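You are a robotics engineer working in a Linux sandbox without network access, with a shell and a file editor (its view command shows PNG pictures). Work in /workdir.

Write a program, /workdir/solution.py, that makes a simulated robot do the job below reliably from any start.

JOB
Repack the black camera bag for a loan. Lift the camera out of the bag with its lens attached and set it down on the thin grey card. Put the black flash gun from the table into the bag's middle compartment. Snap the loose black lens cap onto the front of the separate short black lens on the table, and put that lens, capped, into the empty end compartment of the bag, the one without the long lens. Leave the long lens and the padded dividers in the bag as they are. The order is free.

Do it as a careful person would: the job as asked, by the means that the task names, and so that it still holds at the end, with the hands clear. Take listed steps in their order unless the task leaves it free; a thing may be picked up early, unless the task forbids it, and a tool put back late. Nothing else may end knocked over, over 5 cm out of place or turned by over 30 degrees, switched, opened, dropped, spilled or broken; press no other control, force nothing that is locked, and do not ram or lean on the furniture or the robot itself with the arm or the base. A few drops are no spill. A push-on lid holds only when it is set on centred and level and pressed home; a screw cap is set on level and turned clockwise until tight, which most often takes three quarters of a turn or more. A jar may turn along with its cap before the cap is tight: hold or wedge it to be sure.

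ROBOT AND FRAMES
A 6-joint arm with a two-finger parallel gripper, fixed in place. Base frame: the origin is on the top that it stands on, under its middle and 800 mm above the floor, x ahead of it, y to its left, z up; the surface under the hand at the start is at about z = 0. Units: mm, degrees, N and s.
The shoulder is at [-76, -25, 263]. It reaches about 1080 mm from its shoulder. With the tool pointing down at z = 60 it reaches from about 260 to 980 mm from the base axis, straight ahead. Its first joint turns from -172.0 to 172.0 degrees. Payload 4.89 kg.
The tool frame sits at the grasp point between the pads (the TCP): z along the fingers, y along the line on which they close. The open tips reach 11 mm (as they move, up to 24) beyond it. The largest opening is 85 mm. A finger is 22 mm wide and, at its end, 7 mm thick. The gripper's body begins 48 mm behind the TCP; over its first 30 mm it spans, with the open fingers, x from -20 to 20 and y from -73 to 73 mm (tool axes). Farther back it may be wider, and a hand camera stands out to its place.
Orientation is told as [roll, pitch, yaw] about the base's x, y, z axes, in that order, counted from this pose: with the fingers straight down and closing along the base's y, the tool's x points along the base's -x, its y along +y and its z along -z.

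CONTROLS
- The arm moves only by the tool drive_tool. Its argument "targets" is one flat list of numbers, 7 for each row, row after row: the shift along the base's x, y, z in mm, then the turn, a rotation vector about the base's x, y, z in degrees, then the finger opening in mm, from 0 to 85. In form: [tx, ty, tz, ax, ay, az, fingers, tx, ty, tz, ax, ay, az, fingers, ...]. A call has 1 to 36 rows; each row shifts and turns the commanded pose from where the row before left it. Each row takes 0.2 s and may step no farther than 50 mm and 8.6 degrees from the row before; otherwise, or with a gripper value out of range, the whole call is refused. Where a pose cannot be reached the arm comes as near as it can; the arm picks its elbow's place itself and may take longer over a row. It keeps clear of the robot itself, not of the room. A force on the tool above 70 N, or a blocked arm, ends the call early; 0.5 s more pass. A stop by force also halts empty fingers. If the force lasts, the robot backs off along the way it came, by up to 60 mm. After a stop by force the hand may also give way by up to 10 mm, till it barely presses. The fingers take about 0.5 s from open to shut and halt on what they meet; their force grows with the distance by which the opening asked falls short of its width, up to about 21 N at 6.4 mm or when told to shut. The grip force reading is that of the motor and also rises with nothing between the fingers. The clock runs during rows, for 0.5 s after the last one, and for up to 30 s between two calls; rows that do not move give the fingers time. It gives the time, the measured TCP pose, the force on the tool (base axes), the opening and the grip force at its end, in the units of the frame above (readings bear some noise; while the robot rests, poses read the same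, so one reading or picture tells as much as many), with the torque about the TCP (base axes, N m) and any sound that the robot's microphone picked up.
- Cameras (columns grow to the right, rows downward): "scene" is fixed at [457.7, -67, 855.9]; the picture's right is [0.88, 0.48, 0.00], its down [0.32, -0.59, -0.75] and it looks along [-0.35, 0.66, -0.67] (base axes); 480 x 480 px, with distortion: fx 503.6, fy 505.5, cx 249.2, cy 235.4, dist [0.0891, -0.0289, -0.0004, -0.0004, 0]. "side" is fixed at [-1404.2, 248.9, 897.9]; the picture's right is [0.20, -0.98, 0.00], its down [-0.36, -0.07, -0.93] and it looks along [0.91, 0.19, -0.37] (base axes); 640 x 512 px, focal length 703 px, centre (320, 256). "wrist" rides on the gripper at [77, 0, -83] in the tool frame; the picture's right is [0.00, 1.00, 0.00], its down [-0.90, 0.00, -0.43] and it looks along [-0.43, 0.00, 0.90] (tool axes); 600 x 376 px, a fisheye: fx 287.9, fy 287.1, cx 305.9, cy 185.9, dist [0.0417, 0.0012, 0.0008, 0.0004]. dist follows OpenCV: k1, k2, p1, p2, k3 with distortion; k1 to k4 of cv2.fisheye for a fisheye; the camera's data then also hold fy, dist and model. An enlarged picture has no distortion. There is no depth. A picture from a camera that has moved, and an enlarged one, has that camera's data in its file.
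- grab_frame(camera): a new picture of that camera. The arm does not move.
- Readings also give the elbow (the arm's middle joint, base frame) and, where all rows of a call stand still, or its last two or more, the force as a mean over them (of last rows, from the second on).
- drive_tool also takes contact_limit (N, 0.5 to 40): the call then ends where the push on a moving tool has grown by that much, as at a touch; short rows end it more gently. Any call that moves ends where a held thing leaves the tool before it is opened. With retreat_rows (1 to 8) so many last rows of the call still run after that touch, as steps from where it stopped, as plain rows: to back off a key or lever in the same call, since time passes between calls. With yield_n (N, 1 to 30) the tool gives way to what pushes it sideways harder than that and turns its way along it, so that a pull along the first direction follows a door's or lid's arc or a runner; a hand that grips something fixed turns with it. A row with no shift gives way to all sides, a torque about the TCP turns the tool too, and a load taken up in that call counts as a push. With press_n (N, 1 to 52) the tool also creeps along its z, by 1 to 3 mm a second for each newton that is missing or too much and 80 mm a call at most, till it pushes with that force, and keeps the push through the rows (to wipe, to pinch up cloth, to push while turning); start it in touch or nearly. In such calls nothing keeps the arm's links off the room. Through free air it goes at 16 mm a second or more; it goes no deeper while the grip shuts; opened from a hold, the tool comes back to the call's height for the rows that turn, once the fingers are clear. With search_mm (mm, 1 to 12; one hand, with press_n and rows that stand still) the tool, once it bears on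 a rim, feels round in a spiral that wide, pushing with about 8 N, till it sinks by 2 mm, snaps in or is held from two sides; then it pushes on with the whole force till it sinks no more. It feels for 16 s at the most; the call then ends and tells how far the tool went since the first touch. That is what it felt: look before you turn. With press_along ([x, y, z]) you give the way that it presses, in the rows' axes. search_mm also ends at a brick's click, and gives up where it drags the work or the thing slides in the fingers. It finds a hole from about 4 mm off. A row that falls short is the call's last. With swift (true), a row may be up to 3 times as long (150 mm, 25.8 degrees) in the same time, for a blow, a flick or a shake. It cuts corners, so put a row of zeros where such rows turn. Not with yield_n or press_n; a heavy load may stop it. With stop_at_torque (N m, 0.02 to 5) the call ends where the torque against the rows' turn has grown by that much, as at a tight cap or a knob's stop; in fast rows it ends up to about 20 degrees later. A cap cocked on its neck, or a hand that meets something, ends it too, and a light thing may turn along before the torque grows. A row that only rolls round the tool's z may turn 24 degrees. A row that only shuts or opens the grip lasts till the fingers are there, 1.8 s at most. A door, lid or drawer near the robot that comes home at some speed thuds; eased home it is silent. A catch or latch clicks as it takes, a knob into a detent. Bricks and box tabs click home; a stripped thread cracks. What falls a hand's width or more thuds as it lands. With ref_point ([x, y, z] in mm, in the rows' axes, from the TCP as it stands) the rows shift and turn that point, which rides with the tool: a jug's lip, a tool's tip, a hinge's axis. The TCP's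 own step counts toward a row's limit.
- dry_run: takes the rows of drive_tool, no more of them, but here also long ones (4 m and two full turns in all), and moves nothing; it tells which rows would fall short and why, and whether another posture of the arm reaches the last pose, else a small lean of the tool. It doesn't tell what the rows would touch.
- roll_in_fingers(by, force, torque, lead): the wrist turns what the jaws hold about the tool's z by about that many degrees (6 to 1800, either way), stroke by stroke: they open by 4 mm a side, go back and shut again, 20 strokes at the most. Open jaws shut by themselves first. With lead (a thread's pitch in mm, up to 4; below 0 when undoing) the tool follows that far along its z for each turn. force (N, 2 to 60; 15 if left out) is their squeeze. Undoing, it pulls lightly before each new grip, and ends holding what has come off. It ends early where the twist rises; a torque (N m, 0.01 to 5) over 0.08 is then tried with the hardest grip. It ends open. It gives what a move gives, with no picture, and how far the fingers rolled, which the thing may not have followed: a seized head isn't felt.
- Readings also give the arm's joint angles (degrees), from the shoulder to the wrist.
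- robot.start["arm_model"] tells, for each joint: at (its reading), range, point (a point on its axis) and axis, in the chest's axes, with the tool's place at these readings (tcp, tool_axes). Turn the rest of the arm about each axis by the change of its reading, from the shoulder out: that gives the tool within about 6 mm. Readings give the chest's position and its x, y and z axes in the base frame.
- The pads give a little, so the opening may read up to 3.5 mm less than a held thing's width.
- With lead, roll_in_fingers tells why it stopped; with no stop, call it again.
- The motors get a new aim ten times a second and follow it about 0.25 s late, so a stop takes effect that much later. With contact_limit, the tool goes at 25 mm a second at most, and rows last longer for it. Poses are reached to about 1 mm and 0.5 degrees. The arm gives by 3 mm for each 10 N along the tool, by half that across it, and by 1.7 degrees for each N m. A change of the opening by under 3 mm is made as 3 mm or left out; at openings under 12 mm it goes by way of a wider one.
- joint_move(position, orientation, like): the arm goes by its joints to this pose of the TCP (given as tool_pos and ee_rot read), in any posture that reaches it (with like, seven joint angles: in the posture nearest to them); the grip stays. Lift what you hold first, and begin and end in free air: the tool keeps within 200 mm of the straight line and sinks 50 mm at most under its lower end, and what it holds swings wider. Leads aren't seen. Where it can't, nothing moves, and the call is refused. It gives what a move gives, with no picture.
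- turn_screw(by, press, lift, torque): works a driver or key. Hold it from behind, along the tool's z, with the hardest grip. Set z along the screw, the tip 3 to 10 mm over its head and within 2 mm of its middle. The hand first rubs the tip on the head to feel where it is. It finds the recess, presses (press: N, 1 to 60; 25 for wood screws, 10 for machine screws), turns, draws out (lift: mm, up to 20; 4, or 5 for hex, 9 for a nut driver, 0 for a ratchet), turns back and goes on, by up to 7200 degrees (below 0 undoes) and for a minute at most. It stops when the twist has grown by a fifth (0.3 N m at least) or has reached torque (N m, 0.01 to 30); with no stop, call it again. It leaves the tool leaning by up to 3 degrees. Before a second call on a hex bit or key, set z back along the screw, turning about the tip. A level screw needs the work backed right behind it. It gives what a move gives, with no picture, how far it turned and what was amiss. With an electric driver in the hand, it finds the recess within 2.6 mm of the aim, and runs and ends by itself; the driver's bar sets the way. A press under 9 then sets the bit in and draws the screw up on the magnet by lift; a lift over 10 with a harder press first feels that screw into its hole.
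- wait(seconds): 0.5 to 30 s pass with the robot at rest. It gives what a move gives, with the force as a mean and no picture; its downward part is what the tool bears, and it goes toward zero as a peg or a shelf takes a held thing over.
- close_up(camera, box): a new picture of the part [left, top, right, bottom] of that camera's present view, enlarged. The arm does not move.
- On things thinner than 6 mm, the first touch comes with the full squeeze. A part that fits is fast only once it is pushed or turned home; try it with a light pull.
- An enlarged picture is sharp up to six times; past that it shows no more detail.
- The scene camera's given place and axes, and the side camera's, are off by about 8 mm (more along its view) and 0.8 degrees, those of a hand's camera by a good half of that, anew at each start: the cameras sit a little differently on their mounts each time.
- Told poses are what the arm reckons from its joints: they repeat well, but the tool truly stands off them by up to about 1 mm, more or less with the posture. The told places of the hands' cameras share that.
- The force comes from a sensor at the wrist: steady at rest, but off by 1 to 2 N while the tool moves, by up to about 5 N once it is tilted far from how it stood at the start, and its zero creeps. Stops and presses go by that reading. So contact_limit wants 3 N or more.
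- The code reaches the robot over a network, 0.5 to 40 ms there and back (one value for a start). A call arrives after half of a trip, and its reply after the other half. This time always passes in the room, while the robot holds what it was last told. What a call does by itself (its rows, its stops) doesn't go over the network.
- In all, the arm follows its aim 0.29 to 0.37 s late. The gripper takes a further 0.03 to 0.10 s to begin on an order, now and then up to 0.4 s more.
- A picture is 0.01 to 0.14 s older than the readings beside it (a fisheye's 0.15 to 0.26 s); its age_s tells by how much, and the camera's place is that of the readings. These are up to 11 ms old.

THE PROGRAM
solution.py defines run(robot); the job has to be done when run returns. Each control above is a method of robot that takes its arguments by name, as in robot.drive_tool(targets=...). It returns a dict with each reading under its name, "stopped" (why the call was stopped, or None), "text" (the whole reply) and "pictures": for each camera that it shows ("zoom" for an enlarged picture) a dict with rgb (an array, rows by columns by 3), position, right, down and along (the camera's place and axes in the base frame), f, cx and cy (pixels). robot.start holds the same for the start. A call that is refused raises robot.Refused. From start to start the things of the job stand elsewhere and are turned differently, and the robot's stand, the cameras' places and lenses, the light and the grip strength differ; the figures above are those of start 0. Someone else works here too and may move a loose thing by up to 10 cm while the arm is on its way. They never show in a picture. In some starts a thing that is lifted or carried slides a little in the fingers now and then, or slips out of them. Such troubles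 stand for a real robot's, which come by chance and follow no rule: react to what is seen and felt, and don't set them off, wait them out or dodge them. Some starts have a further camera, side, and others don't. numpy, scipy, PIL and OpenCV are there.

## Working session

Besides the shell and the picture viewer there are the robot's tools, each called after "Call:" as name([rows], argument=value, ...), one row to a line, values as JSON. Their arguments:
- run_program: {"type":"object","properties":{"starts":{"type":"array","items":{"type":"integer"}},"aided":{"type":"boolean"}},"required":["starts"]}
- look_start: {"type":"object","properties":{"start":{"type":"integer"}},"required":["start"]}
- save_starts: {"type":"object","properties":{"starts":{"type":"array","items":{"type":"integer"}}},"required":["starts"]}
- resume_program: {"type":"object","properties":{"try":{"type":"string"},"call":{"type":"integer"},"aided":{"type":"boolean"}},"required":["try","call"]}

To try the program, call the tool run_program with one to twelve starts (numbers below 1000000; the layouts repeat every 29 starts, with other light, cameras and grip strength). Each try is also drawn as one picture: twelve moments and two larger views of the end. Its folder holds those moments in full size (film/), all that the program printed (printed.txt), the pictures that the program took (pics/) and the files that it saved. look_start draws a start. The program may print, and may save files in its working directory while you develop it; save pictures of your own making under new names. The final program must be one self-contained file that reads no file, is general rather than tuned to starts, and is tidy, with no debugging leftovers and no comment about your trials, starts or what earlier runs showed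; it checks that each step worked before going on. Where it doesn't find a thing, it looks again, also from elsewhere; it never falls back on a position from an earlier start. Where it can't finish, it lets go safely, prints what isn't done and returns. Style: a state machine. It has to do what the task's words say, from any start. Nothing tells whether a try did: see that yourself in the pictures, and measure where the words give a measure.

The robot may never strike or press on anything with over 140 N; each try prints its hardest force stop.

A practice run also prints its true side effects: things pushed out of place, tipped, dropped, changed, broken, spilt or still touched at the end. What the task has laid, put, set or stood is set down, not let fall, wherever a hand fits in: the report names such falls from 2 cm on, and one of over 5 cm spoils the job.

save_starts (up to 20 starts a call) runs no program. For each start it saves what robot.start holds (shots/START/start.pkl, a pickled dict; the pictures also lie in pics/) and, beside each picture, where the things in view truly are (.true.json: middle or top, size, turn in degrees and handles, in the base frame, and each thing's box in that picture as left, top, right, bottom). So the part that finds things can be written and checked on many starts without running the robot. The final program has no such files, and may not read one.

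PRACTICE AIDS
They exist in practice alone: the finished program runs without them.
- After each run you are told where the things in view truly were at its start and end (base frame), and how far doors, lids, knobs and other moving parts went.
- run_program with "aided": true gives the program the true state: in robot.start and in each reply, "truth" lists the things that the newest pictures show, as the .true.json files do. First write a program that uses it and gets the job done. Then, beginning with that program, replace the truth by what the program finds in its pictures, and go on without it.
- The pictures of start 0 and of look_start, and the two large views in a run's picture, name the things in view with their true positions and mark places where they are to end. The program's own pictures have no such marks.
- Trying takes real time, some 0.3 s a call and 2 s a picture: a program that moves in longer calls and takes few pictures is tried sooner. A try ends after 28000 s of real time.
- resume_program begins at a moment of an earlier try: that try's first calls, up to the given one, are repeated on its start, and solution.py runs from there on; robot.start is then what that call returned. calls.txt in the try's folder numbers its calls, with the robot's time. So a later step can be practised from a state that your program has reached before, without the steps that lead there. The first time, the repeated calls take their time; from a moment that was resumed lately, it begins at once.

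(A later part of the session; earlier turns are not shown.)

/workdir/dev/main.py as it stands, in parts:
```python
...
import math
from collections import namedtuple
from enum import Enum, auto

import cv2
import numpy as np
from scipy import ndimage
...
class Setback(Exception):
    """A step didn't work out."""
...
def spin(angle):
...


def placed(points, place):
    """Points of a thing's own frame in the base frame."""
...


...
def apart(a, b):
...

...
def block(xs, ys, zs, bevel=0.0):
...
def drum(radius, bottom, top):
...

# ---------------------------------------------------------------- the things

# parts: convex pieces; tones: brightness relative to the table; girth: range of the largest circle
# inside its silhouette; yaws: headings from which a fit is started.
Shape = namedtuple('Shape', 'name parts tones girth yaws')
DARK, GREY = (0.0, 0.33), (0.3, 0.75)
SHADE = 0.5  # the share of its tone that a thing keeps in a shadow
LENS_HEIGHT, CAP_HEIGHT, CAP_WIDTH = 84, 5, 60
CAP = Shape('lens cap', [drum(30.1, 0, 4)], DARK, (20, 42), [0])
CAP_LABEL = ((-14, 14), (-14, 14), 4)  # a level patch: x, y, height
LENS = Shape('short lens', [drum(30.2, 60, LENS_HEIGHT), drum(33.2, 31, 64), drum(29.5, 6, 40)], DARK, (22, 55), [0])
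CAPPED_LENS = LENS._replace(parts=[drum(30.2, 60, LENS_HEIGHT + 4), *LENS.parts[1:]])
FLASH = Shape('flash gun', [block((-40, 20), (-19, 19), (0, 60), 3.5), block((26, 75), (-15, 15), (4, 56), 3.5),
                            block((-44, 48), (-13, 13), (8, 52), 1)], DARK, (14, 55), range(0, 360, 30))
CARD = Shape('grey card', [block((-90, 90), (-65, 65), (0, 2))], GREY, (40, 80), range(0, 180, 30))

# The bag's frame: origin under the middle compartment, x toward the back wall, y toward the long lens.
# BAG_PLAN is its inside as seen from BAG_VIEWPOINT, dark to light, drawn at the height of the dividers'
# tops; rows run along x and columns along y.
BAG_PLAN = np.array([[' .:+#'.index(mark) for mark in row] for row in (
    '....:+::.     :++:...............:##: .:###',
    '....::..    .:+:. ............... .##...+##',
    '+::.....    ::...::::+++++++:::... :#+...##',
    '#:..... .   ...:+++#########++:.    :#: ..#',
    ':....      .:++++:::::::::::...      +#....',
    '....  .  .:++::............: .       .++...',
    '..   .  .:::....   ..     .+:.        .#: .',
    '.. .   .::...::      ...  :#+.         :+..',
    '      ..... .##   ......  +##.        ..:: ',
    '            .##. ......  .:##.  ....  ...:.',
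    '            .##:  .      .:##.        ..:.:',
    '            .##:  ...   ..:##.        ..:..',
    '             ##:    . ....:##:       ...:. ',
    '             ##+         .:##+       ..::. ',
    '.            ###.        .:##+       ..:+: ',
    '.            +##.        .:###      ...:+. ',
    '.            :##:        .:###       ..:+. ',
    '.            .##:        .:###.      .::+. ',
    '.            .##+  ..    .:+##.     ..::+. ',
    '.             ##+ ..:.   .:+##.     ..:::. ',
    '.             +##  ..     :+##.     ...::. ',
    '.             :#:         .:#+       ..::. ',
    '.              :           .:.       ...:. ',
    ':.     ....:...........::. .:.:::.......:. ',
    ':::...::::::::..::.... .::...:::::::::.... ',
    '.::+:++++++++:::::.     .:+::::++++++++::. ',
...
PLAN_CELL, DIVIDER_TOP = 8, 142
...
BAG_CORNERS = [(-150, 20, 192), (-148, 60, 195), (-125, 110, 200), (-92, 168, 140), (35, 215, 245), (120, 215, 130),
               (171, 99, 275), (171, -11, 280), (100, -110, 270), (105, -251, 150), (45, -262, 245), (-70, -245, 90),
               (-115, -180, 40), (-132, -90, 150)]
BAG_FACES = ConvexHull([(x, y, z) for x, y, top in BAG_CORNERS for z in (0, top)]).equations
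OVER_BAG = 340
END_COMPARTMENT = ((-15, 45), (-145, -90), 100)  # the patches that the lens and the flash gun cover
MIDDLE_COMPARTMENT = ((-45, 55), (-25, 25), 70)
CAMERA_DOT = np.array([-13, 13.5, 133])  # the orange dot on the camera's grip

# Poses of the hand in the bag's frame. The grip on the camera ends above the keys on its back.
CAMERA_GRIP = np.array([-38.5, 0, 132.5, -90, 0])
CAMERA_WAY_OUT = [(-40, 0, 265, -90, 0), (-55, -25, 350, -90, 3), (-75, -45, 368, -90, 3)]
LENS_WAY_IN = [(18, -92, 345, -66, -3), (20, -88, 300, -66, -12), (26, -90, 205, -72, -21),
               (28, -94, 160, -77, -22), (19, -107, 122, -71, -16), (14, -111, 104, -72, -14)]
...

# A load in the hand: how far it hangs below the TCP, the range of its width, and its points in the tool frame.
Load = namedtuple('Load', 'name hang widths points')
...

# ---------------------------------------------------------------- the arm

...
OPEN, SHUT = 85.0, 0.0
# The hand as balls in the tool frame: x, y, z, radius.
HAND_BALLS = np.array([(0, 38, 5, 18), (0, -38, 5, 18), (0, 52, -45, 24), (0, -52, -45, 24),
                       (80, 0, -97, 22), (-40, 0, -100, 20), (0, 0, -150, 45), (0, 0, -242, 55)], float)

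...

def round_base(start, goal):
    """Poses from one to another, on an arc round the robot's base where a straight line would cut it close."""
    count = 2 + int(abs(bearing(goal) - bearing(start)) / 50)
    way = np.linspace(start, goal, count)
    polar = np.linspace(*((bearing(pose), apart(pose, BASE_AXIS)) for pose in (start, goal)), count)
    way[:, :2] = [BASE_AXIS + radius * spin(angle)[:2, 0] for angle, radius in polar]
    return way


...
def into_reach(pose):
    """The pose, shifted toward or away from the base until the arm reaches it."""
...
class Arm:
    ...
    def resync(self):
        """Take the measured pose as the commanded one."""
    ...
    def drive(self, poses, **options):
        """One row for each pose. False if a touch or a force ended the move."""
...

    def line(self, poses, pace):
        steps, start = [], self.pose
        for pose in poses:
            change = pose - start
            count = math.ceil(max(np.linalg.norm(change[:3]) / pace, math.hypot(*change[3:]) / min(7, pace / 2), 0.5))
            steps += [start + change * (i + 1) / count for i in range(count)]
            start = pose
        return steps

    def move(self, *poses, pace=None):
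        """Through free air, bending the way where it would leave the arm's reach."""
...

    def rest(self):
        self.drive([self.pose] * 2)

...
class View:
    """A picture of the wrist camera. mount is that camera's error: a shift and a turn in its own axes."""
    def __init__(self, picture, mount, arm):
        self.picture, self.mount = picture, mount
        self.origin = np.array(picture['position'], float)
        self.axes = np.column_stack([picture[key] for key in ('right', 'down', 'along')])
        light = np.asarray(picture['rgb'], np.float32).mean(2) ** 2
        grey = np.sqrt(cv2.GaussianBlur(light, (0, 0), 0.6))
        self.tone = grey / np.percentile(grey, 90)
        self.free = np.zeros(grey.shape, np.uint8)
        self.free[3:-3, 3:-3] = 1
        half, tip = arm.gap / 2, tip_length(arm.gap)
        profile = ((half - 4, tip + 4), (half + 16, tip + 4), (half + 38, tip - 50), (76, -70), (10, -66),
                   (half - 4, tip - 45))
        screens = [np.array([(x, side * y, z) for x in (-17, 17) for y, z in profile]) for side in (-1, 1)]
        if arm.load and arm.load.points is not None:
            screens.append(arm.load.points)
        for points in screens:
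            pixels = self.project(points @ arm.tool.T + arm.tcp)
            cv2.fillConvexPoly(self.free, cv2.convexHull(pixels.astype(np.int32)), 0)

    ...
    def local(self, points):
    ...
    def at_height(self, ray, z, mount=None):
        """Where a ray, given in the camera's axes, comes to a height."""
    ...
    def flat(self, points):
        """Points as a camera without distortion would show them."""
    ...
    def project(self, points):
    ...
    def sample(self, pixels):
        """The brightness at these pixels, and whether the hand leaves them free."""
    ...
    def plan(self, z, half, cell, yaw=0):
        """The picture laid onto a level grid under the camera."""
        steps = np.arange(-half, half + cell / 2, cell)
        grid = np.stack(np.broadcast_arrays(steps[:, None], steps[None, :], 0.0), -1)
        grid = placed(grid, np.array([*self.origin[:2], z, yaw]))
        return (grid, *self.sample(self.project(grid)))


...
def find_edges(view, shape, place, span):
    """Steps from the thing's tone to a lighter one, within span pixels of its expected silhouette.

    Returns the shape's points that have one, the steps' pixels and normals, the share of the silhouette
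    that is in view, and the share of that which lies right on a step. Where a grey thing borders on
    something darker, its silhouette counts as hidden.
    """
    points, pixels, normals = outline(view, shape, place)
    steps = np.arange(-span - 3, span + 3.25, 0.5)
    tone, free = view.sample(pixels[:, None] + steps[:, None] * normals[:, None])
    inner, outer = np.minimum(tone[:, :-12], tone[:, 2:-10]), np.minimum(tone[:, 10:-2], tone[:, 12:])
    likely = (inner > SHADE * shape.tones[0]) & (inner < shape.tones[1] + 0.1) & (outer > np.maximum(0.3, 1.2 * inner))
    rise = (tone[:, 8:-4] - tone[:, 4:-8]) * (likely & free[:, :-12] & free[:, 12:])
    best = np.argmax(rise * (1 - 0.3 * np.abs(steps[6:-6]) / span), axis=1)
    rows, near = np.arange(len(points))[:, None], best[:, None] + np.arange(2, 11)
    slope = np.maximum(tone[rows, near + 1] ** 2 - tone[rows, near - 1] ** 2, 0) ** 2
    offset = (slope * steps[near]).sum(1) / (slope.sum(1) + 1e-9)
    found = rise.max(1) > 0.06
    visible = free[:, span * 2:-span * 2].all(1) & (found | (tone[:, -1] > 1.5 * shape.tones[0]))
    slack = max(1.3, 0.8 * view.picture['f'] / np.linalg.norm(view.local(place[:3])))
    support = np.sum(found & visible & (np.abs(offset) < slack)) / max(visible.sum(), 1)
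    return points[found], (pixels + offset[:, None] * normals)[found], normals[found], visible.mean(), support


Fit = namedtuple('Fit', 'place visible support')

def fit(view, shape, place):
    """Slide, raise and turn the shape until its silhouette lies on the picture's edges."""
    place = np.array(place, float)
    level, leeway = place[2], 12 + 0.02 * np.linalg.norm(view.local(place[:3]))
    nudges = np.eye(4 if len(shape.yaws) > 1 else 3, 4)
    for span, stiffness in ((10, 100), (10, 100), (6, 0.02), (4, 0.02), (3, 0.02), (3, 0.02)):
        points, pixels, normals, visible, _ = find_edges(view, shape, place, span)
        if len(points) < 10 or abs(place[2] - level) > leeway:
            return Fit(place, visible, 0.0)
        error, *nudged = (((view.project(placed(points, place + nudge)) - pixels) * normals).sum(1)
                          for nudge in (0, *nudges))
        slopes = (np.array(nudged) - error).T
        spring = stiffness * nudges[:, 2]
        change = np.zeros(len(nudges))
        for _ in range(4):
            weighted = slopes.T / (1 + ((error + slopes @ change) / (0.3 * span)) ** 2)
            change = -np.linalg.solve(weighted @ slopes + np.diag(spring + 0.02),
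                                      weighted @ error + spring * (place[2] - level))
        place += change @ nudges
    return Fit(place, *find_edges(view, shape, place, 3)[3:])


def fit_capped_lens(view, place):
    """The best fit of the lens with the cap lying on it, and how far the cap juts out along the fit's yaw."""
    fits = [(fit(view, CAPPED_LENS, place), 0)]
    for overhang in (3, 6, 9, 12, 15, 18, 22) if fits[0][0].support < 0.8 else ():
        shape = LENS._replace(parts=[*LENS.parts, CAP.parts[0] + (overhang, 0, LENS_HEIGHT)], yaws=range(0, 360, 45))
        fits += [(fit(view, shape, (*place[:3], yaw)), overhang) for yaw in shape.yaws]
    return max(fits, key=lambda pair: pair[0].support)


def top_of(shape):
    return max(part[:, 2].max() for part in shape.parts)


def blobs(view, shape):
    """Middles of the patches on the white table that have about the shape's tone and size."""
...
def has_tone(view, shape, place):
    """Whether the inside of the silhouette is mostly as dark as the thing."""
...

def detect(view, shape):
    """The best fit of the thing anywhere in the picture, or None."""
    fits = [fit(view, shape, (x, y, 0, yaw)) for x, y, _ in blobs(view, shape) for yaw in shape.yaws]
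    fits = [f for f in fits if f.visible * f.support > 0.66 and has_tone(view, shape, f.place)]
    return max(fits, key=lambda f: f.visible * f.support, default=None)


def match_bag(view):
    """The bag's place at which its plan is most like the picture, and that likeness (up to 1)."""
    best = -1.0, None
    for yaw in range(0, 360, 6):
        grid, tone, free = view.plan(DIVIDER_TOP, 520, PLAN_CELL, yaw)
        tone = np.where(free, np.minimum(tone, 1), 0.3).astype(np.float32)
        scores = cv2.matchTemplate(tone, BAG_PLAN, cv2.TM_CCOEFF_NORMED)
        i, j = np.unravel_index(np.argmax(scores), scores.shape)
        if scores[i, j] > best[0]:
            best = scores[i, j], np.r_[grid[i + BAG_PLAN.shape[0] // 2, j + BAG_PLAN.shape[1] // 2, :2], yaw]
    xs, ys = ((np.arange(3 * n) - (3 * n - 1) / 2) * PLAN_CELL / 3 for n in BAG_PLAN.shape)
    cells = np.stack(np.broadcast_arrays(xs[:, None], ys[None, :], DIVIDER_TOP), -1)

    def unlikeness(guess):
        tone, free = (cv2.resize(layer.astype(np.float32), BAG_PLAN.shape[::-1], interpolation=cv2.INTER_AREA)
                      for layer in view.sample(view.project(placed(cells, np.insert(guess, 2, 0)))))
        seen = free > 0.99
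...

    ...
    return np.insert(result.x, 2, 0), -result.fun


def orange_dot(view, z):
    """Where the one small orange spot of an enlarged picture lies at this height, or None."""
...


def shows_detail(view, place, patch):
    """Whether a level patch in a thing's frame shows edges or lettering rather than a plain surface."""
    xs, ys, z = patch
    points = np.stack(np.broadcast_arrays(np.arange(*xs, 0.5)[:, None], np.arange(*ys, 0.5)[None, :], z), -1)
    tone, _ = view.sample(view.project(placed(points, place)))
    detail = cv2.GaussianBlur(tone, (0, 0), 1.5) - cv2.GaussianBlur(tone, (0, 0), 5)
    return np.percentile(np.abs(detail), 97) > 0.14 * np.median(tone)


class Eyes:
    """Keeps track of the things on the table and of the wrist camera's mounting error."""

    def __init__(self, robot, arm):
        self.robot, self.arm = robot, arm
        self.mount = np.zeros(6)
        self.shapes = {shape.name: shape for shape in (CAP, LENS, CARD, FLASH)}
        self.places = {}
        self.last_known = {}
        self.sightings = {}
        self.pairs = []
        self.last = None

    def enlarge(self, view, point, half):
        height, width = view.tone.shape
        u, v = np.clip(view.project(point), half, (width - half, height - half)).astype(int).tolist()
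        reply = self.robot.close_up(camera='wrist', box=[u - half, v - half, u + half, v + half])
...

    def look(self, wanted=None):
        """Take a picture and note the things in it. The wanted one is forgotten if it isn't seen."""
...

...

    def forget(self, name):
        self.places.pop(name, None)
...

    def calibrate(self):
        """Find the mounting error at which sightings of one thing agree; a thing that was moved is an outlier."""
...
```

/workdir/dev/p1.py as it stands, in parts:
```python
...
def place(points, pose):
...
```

View /workdir/pics/m.png

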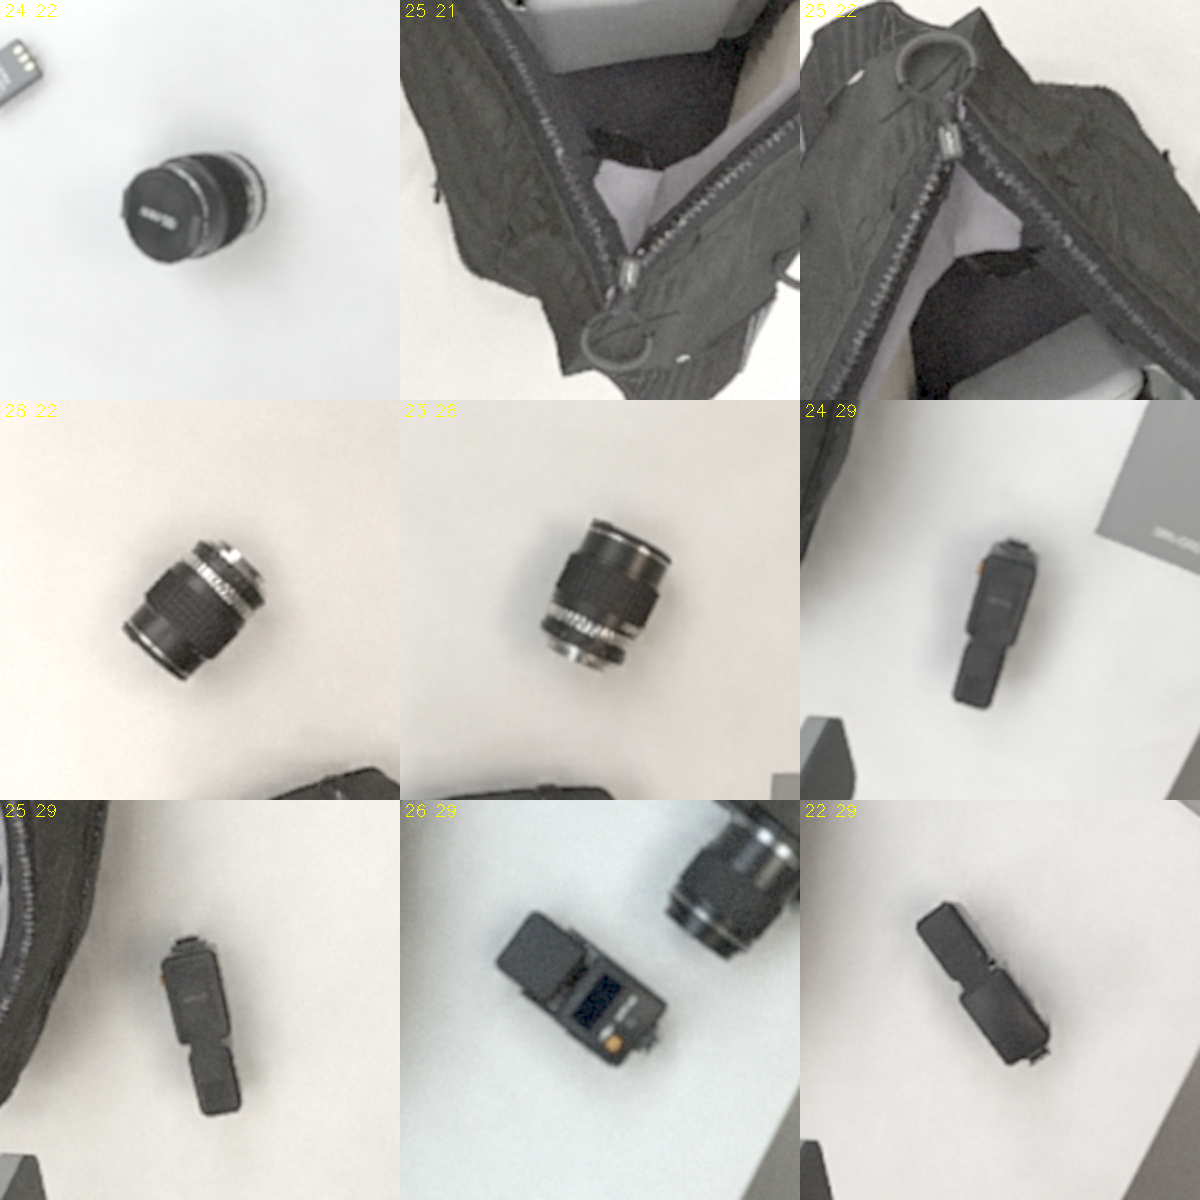

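```bash
cd /workdir && python3 - <<'E'
s=open('dev/main.py').read()
def rep(a,b,cnt=1):
    global s
    assert s.count(a)>=1,a
    assert cnt!=1 or s.count(a)==1,(s.count(a),a)
    s=s.replace(a,b)
def between(a,b,new):
    global s
    i=s.index(a); j=s.index(b,i)
    s=s[:i]+new+s[j:]

rep('''from collections import namedtuple
from enum import Enum, auto
''','''from collections import namedtuple
from dataclasses import dataclass, replace
from enum import Enum, auto
from functools import cached_property
''')
rep('''# ---------------------------------------------------------------- the things
''','''def level_grid(xs, ys, z):
    return np.stack(np.broadcast_arrays(xs[:, None], ys[None, :], z), -1)


def arch(heights):
    """The heights of a string drawn taut over these."""
    index = np.arange(len(heights))
    return np.max([np.interp(index, (i, j), heights[[i, j]], 0, 0) for i in index for j in index[i:]], axis=0)


# ---------------------------------------------------------------- the things
''')
between('# parts: convex pieces;','# The bag\'s frame:','''DARK, GREY = (0.0, 0.33), (0.3, 0.75)
SHADE = 0.5  # the share of its tone that a thing keeps in a shadow
ALL_ROUND = range(0, 360, 30)


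@dataclass(frozen=True, eq=False)
class Shape:
    """A thing as it rests on the table."""
    name: str
    parts: list  # convex pieces
    girth: tuple = ()  # range of the largest circle inside its silhouette
    middle: float = 0  # height of its axis or centre
    yaws: range = range(1)  # headings from which a fit is started
    tones: tuple = DARK  # brightness relative to the table
    slack: float = 0.8  # how true the pieces are
    pitch: float = 0  # how far it has tipped toward its y

    @cached_property
    def top(self):
        return np.vstack(self.parts)[:, 2].max()

    @cached_property
    def faces(self):
        return ConvexHull(np.vstack(self.parts)).equations

    def tipped(self, pitch, roll=0):
        turn = Rotation.from_euler('yx', [roll, -pitch], degrees=True)
        parts = [turn.apply(part - (0, 0, self.middle)) for part in self.parts]
        middle = -np.vstack(parts)[:, 2].min()
        return replace(self, parts=[part + (0, 0, middle) for part in parts], middle=middle, pitch=pitch,
                       yaws=ALL_ROUND if pitch % 180 else self.yaws)

    def distances(self, place, points):
        """How far points are from its hull at least; negative within it."""
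        return np.max((points - place[:3]) @ spin(place[3]) @ self.faces[:, :3].T + self.faces[:, 3], axis=-1)


LENS_HEIGHT, CAP_HEIGHT, CAP_WIDTH = 84, 5, 60
CAP = Shape('lens cap', [drum(30.1, 0, 4)], (20, 42))
CAP_LABEL = ((-14, 14), (-14, 14), 4)  # a level patch: x, y, height
LENS = Shape('short lens', [drum(30.2, 60, LENS_HEIGHT), drum(33.2, 31, 64), drum(29.5, 6, 40)], (22, 55), 46)
CAPPED_LENS = replace(LENS, parts=[drum(30.2, 60, LENS_HEIGHT + 4), *LENS.parts[1:]])
FLASH = Shape('flash gun', [block((-40, 20), (-19, 19), (0, 60), 3.5), block((26, 75), (-15, 15), (4, 56), 3.5),
                            block((-44, 48), (-13, 13), (8, 52), 1)], (14, 55), 30, ALL_ROUND)
CARD = Shape('grey card', [block((-90, 90), (-65, 65), (0, 2))], (40, 80), 1, ALL_ROUND[:6], GREY)
# The camera stands on its side as it does in the bag, with its grip up and its lens along y.
CAMERA = Shape('camera', [block((-25, 35), (-50, -3), (0, 107), 4), block((-28, 35), (-49, 17), (89, 123), 7),
                          block((-48, -23), (-51, 4), (28, 69), 6),
                          *(drum(*size)[:, [0, 2, 1]] + (0, 0, 50) for size in ((33, -5, 25), (35, 25, 70), (29, 70, 82)))],
               (26, 75), 50, ALL_ROUND, slack=3)
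# The ways in which a thing can come to rest once it has been lifted.
RESTING = {CAP.name: [CAP],
           LENS.name: [CAPPED_LENS, *map(CAPPED_LENS.tipped, (35, 90, 180))],
           FLASH.name: [FLASH, FLASH.tipped(90)],
           CAMERA.name: [CAMERA.tipped(*turn) for turn in ((0, 0), (14, 0), (0, 90), (-90, 0), (10, -109), (11, -51),
                                                           (31, 180), (0, 180))]}

''')
rep('''BAG_FACES = ConvexHull([(x, y, z) for x, y, top in BAG_CORNERS for z in (0, top)]).equations
''','''BAG = Shape('bag', [np.array([(x, y, z) for x, y, top in BAG_CORNERS for z in (0, top)])])
''')
rep('''CAMERA_DOT = np.array([-13, 13.5, 133])  # the orange dot on the camera's grip

# Poses of the hand in the bag's frame. The grip on the camera ends above the keys on its back.
CAMERA_GRIP = np.array([-38.5, 0, 132.5, -90, 0])
CAMERA_WAY_OUT = [(-40, 0, 265, -90, 0), (-55, -25, 350, -90, 3), (-75, -45, 368, -90, 3)]
''','''CAMERA_DOT = np.array([-13, 13.5, 133])  # the orange dot on the camera's grip, as it is packed
CAMERA_GRIP = (-25.5, -13.5, -0.5)  # the TCP, from that dot; the fingers end above the keys on the camera's back

# Poses of the hand in the bag's frame.
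CAMERA_WAY_OUT = [(-55, -25, 350, -90, 3), (-75, -45, 368, -90, 3)]
''')
between('# A load in the hand:','# ---------------------------------------------------------------- the arm','''# A load in the hand: the range of its width, and the room that it takes in the tool frame.
Load = namedtuple('Load', 'name widths points')
CAP_HANG = 20
HELD_CAP = Load(CAP.name, (57, 63), block((-22, 0, 22), (-22, 0, 22), (15, CAP_HANG)))
HELD_LENS = Load(LENS.name, (58, 70), block((-33, 0, 33), (-25, 0, 25), (-25, 62)))
HELD_FLASH = Load(FLASH.name, (34, 42), block((-60, 0, 60), (-19, 19), (0, 45, 100)))
HELD_FLAT_FLASH = HELD_FLASH._replace(widths=(55, 64))
HELD_CAMERA = Load(CAMERA.name, (59, 71), block((-48, 0, 46), (-40, 30, 105), (-5, 122)))
HELD_BARREL = Load(CAMERA.name, (58, 73), block((-65, 0, 65), (-55, 0, 55), (0, 120)))


''')
rep('''# The hand as balls in the tool frame: x, y, z, radius.
HAND_BALLS = np.array([(0, 38, 5, 18), (0, -38, 5, 18), (0, 52, -45, 24), (0, -52, -45, 24),
''','''# The hand, and the wrist camera's line of sight, as balls in the tool frame: x, y, z, radius.
HAND_BALLS = np.array([(0, 38, 5, 18), (0, -38, 5, 18), (0, 52, -45, 24), (0, -52, -45, 24), (50, 0, -50, 10),
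''')
rep('''def round_base(start, goal):''','''def line(start, poses, pace):
    """Small steps from a pose through others."""
    steps = []
    for pose in poses:
        change = pose - start
        count = math.ceil(max(np.linalg.norm(change[:3]) / pace, math.hypot(*change[3:]) / min(7, pace / 2), 0.5))
        steps += [start + change * (i + 1) / count for i in range(count)]
        start = pose
    return steps


def round_base(start, goal):''')
between('    def line(self, poses, pace):','    def rest(self):','''    def move(self, *poses, pace=40):
        """Through free air, bending the way where it would leave the arm's reach."""
        steps = [into_reach(step) for step in line(self.pose, poses, pace)]
        if not self.drive(line(self.pose, steps, 45) + steps[-1:] * 2):
            raise Setback('the hand ran into something')
        self.resync()

    def feel(self, *poses, force, pace=5):
        """Slowly, as far as the first touch. True if there was one."""
        return not self.drive(line(self.pose, poses, pace), contact_limit=force)

''')
rep('''        if arm.load and arm.load.points is not None:
''','''        if arm.load is HELD_CAMERA:
''')
rep('''        grid = np.stack(np.broadcast_arrays(steps[:, None], steps[None, :], 0.0), -1)
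        grid = placed(grid, np.array([*self.origin[:2], z, yaw]))
''','''        grid = placed(level_grid(steps, steps, z), np.array([*self.origin[:2], 0, yaw]))
''')
rep('''    that is in view, and the share of that which lies right on a step. Where a grey thing borders on
    something darker, its silhouette counts as hidden.''','''    that is in view, and the share of that which lies right on a step. Where the thing borders on
    something dark, its silhouette counts as hidden.''')
rep('''(found | (tone[:, -1] > 1.5 * shape.tones[0]))
    slack = max(1.3, 0.8 * view''','''(found | (tone[:, -1] > max(0.3, 1.5 * shape.tones[0])))
    slack = max(1.3, shape.slack * view''')
rep('''        shape = LENS._replace(parts=[*LENS.parts, CAP.parts[0] + (overhang, 0, LENS_HEIGHT)], yaws=range(0, 360, 45))
''','''        shape = replace(LENS, parts=[*LENS.parts, CAP.parts[0] + (overhang, 0, LENS_HEIGHT)], yaws=range(0, 360, 45))
''')
rep('''def top_of(shape):
    return max(part[:, 2].max() for part in shape.parts)


''','')
rep('top_of(shape)','shape.top',0)
rep("Fit = namedtuple('Fit', 'place visible support')","Fit = namedtuple('Fit', 'shape place visible support')")
rep('return Fit(place, visible, 0.0)','return Fit(shape, place, visible, 0.0)')
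rep('return Fit(place, *find','return Fit(shape, place, *find')
rep('''    cells = np.stack(np.broadcast_arrays(xs[:, None], ys[None, :], DIVIDER_TOP), -1)
''','''    cells = level_grid(xs, ys, DIVIDER_TOP)
''')
rep('''    points = np.stack(np.broadcast_arrays(np.arange(*xs, 0.5)[:, None], np.arange(*ys, 0.5)[None, :], z), -1)
    tone, _ = view.sample(view.project(placed(points, place)))
''','''    tone, _ = view.sample(view.project(placed(level_grid(np.arange(*xs, 0.5), np.arange(*ys, 0.5), z), place)))
''')
between('def detect(view, shape):','def match_bag','''def detect(view, shapes, others):
    """The best fit of one of a thing's shapes anywhere in the picture but at the other things' places, or None."""
    spots = [spot for spot in blobs(view, shapes[0]) if all(apart(spot, other) > 35 for other in others)]
    fits = [fit(view, shape, (x, y, 0, yaw)) for x, y, _ in spots for shape in shapes for yaw in shape.yaws]
    fits = [f for f in fits if f.visible * f.support > 0.66 and has_tone(view, f.shape, f.place)]
    return max(fits, key=lambda f: f.visible * f.support, default=None)


''')
between('def orange_dot(view, z):','def shows_detail','''def camera_in_bag(view, bag):
    """The place of the camera's orange dot in the bag's frame, with the yaw of the seams beside it, or None."""
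    grid = level_grid(np.arange(-75, 50, 0.4), np.arange(-50, 42, 0.4), CAMERA_DOT[2])
    pixels = view.project(placed(grid, bag)).astype(np.float32)
    rgb = cv2.GaussianBlur(cv2.remap(np.float32(view.picture['rgb']), pixels, None, cv2.INTER_LINEAR), (0, 0), 1)
    warmth = (rgb[..., 0] - rgb[..., 2]) / (rgb.sum(2) + 60)
    warmth -= np.median(warmth)
    if warmth.max() < 0.15:
        return None
    labels, _ = ndimage.label(warmth > max(0.12, 0.6 * warmth.max()))
    dot = grid[labels == labels.flat[np.argmax(warmth)]].mean(0)
    along_x, along_y = np.gradient(rgb.mean(2))
    slopes = (along_x + 1j * along_y)[np.linalg.norm(grid - dot - CAMERA_GRIP, axis=2) < 22]
    return np.r_[dot, np.angle(np.sum(slopes ** 4 / (np.abs(slopes) ** 2 + 1e-6)), deg=True) / 4]


''')
between('class Eyes:','    def enlarge','''class Eyes:
    """Keeps track of the things on the table and of the wrist camera's mounting error."""

    def __init__(self, robot, arm):
        self.robot, self.arm = robot, arm
        self.mount = np.zeros(6)
        self.sought = {shape.name: [shape] for shape in (LENS, CAP, CARD, FLASH)}
        self.shapes = {}
        self.places = {}
        self.last_known = {}
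        self.first_seen = {}
        self.sightings = {}
        self.pairs = []
        self.last = None

''')
between('    def look(self, wanted=None):','    def forget(self, name):','''    def look(self, *wanted):
        """Take a picture and note the things in it. A wanted one is forgotten if it isn't seen."""
        view = self.last = View(self.robot.grab_frame(camera='wrist')['pictures']['wrist'], self.mount, self.arm)
        for name, shapes in self.sought.items():
            if self.arm.load and self.arm.load.name == name:
                continue
            found = fit(view, self.shapes[name], self.places[name]) if name in self.places else None
            visible, support = (0.15, 0.6) if name in wanted else (0.8, 0.75)
            if not (found and found.visible > visible and found.support > support
                    and has_tone(view, found.shape, found.place)):
                found = detect(view, shapes, [self.places[other] for other in self.solids(name)])
            if found:
                self.note(view, found)
            elif name in wanted:
                self.places.pop(name, None)
        return view

    def solids(self, but):
        """The names of the things that stand on the table."""
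        return [name for name in self.places if name != but and self.shapes[name].top > 10]

    def note(self, view, found):
        name, height = found.shape.name, 0.7 * found.shape.top
        ray = view.local(found.place[:3] + (0, 0, height))
        if found.support > 0.8 and found.visible > 0.3 and len(self.sought[name]) == 1:
            earlier = self.sightings.setdefault(name, [])
            self.pairs += [(other, (view, ray), height) for other in earlier[-4:]]
            earlier.append((view, ray))
            self.calibrate()
        self.expect(found.shape, np.array([*view.at_height(ray, height)[:2], 0, found.place[3]]))

    def expect(self, shape, place):
        self.shapes[shape.name] = shape
        self.places[shape.name] = self.last_known[shape.name] = place
        self.first_seen.setdefault(shape.name, place)

''')
open('dev/main.py','w').write(s)
E
grep -n "the job" dev/main.py | head; python3 -c "
import sys; sys.path.insert(0,'dev'); import main
for v in main.RESTING['camera']+main.RESTING['short lens']+main.RESTING['flash gun']: print(v.name,v.pitch,round(v.middle,1),round(v.top,1),len(v.yaws))"
```

```text
690:# ---------------------------------------------------------------- the job
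714:# A part of the job: its first state, and the parts that have to be done before it.
camera 0 50.0 123.0 12
camera 14 50.9 131.9 12
camera 0 35.0 83.0 12
camera -90 51.0 133.0 12
camera 10 49.0 104.3 12
camera 11 47.7 123.2 12
camera 31 67.7 134.3 12
camera 0 73.0 123.0 12
short lens 0 46 88.0 1
short lens 35 49.7 101.4 12
short lens 90 33.2 66.4 12
short lens 180 42.0 82.0 1
flash gun 0 30 60.0 12
flash gun 90 19.0 38.0 12
```

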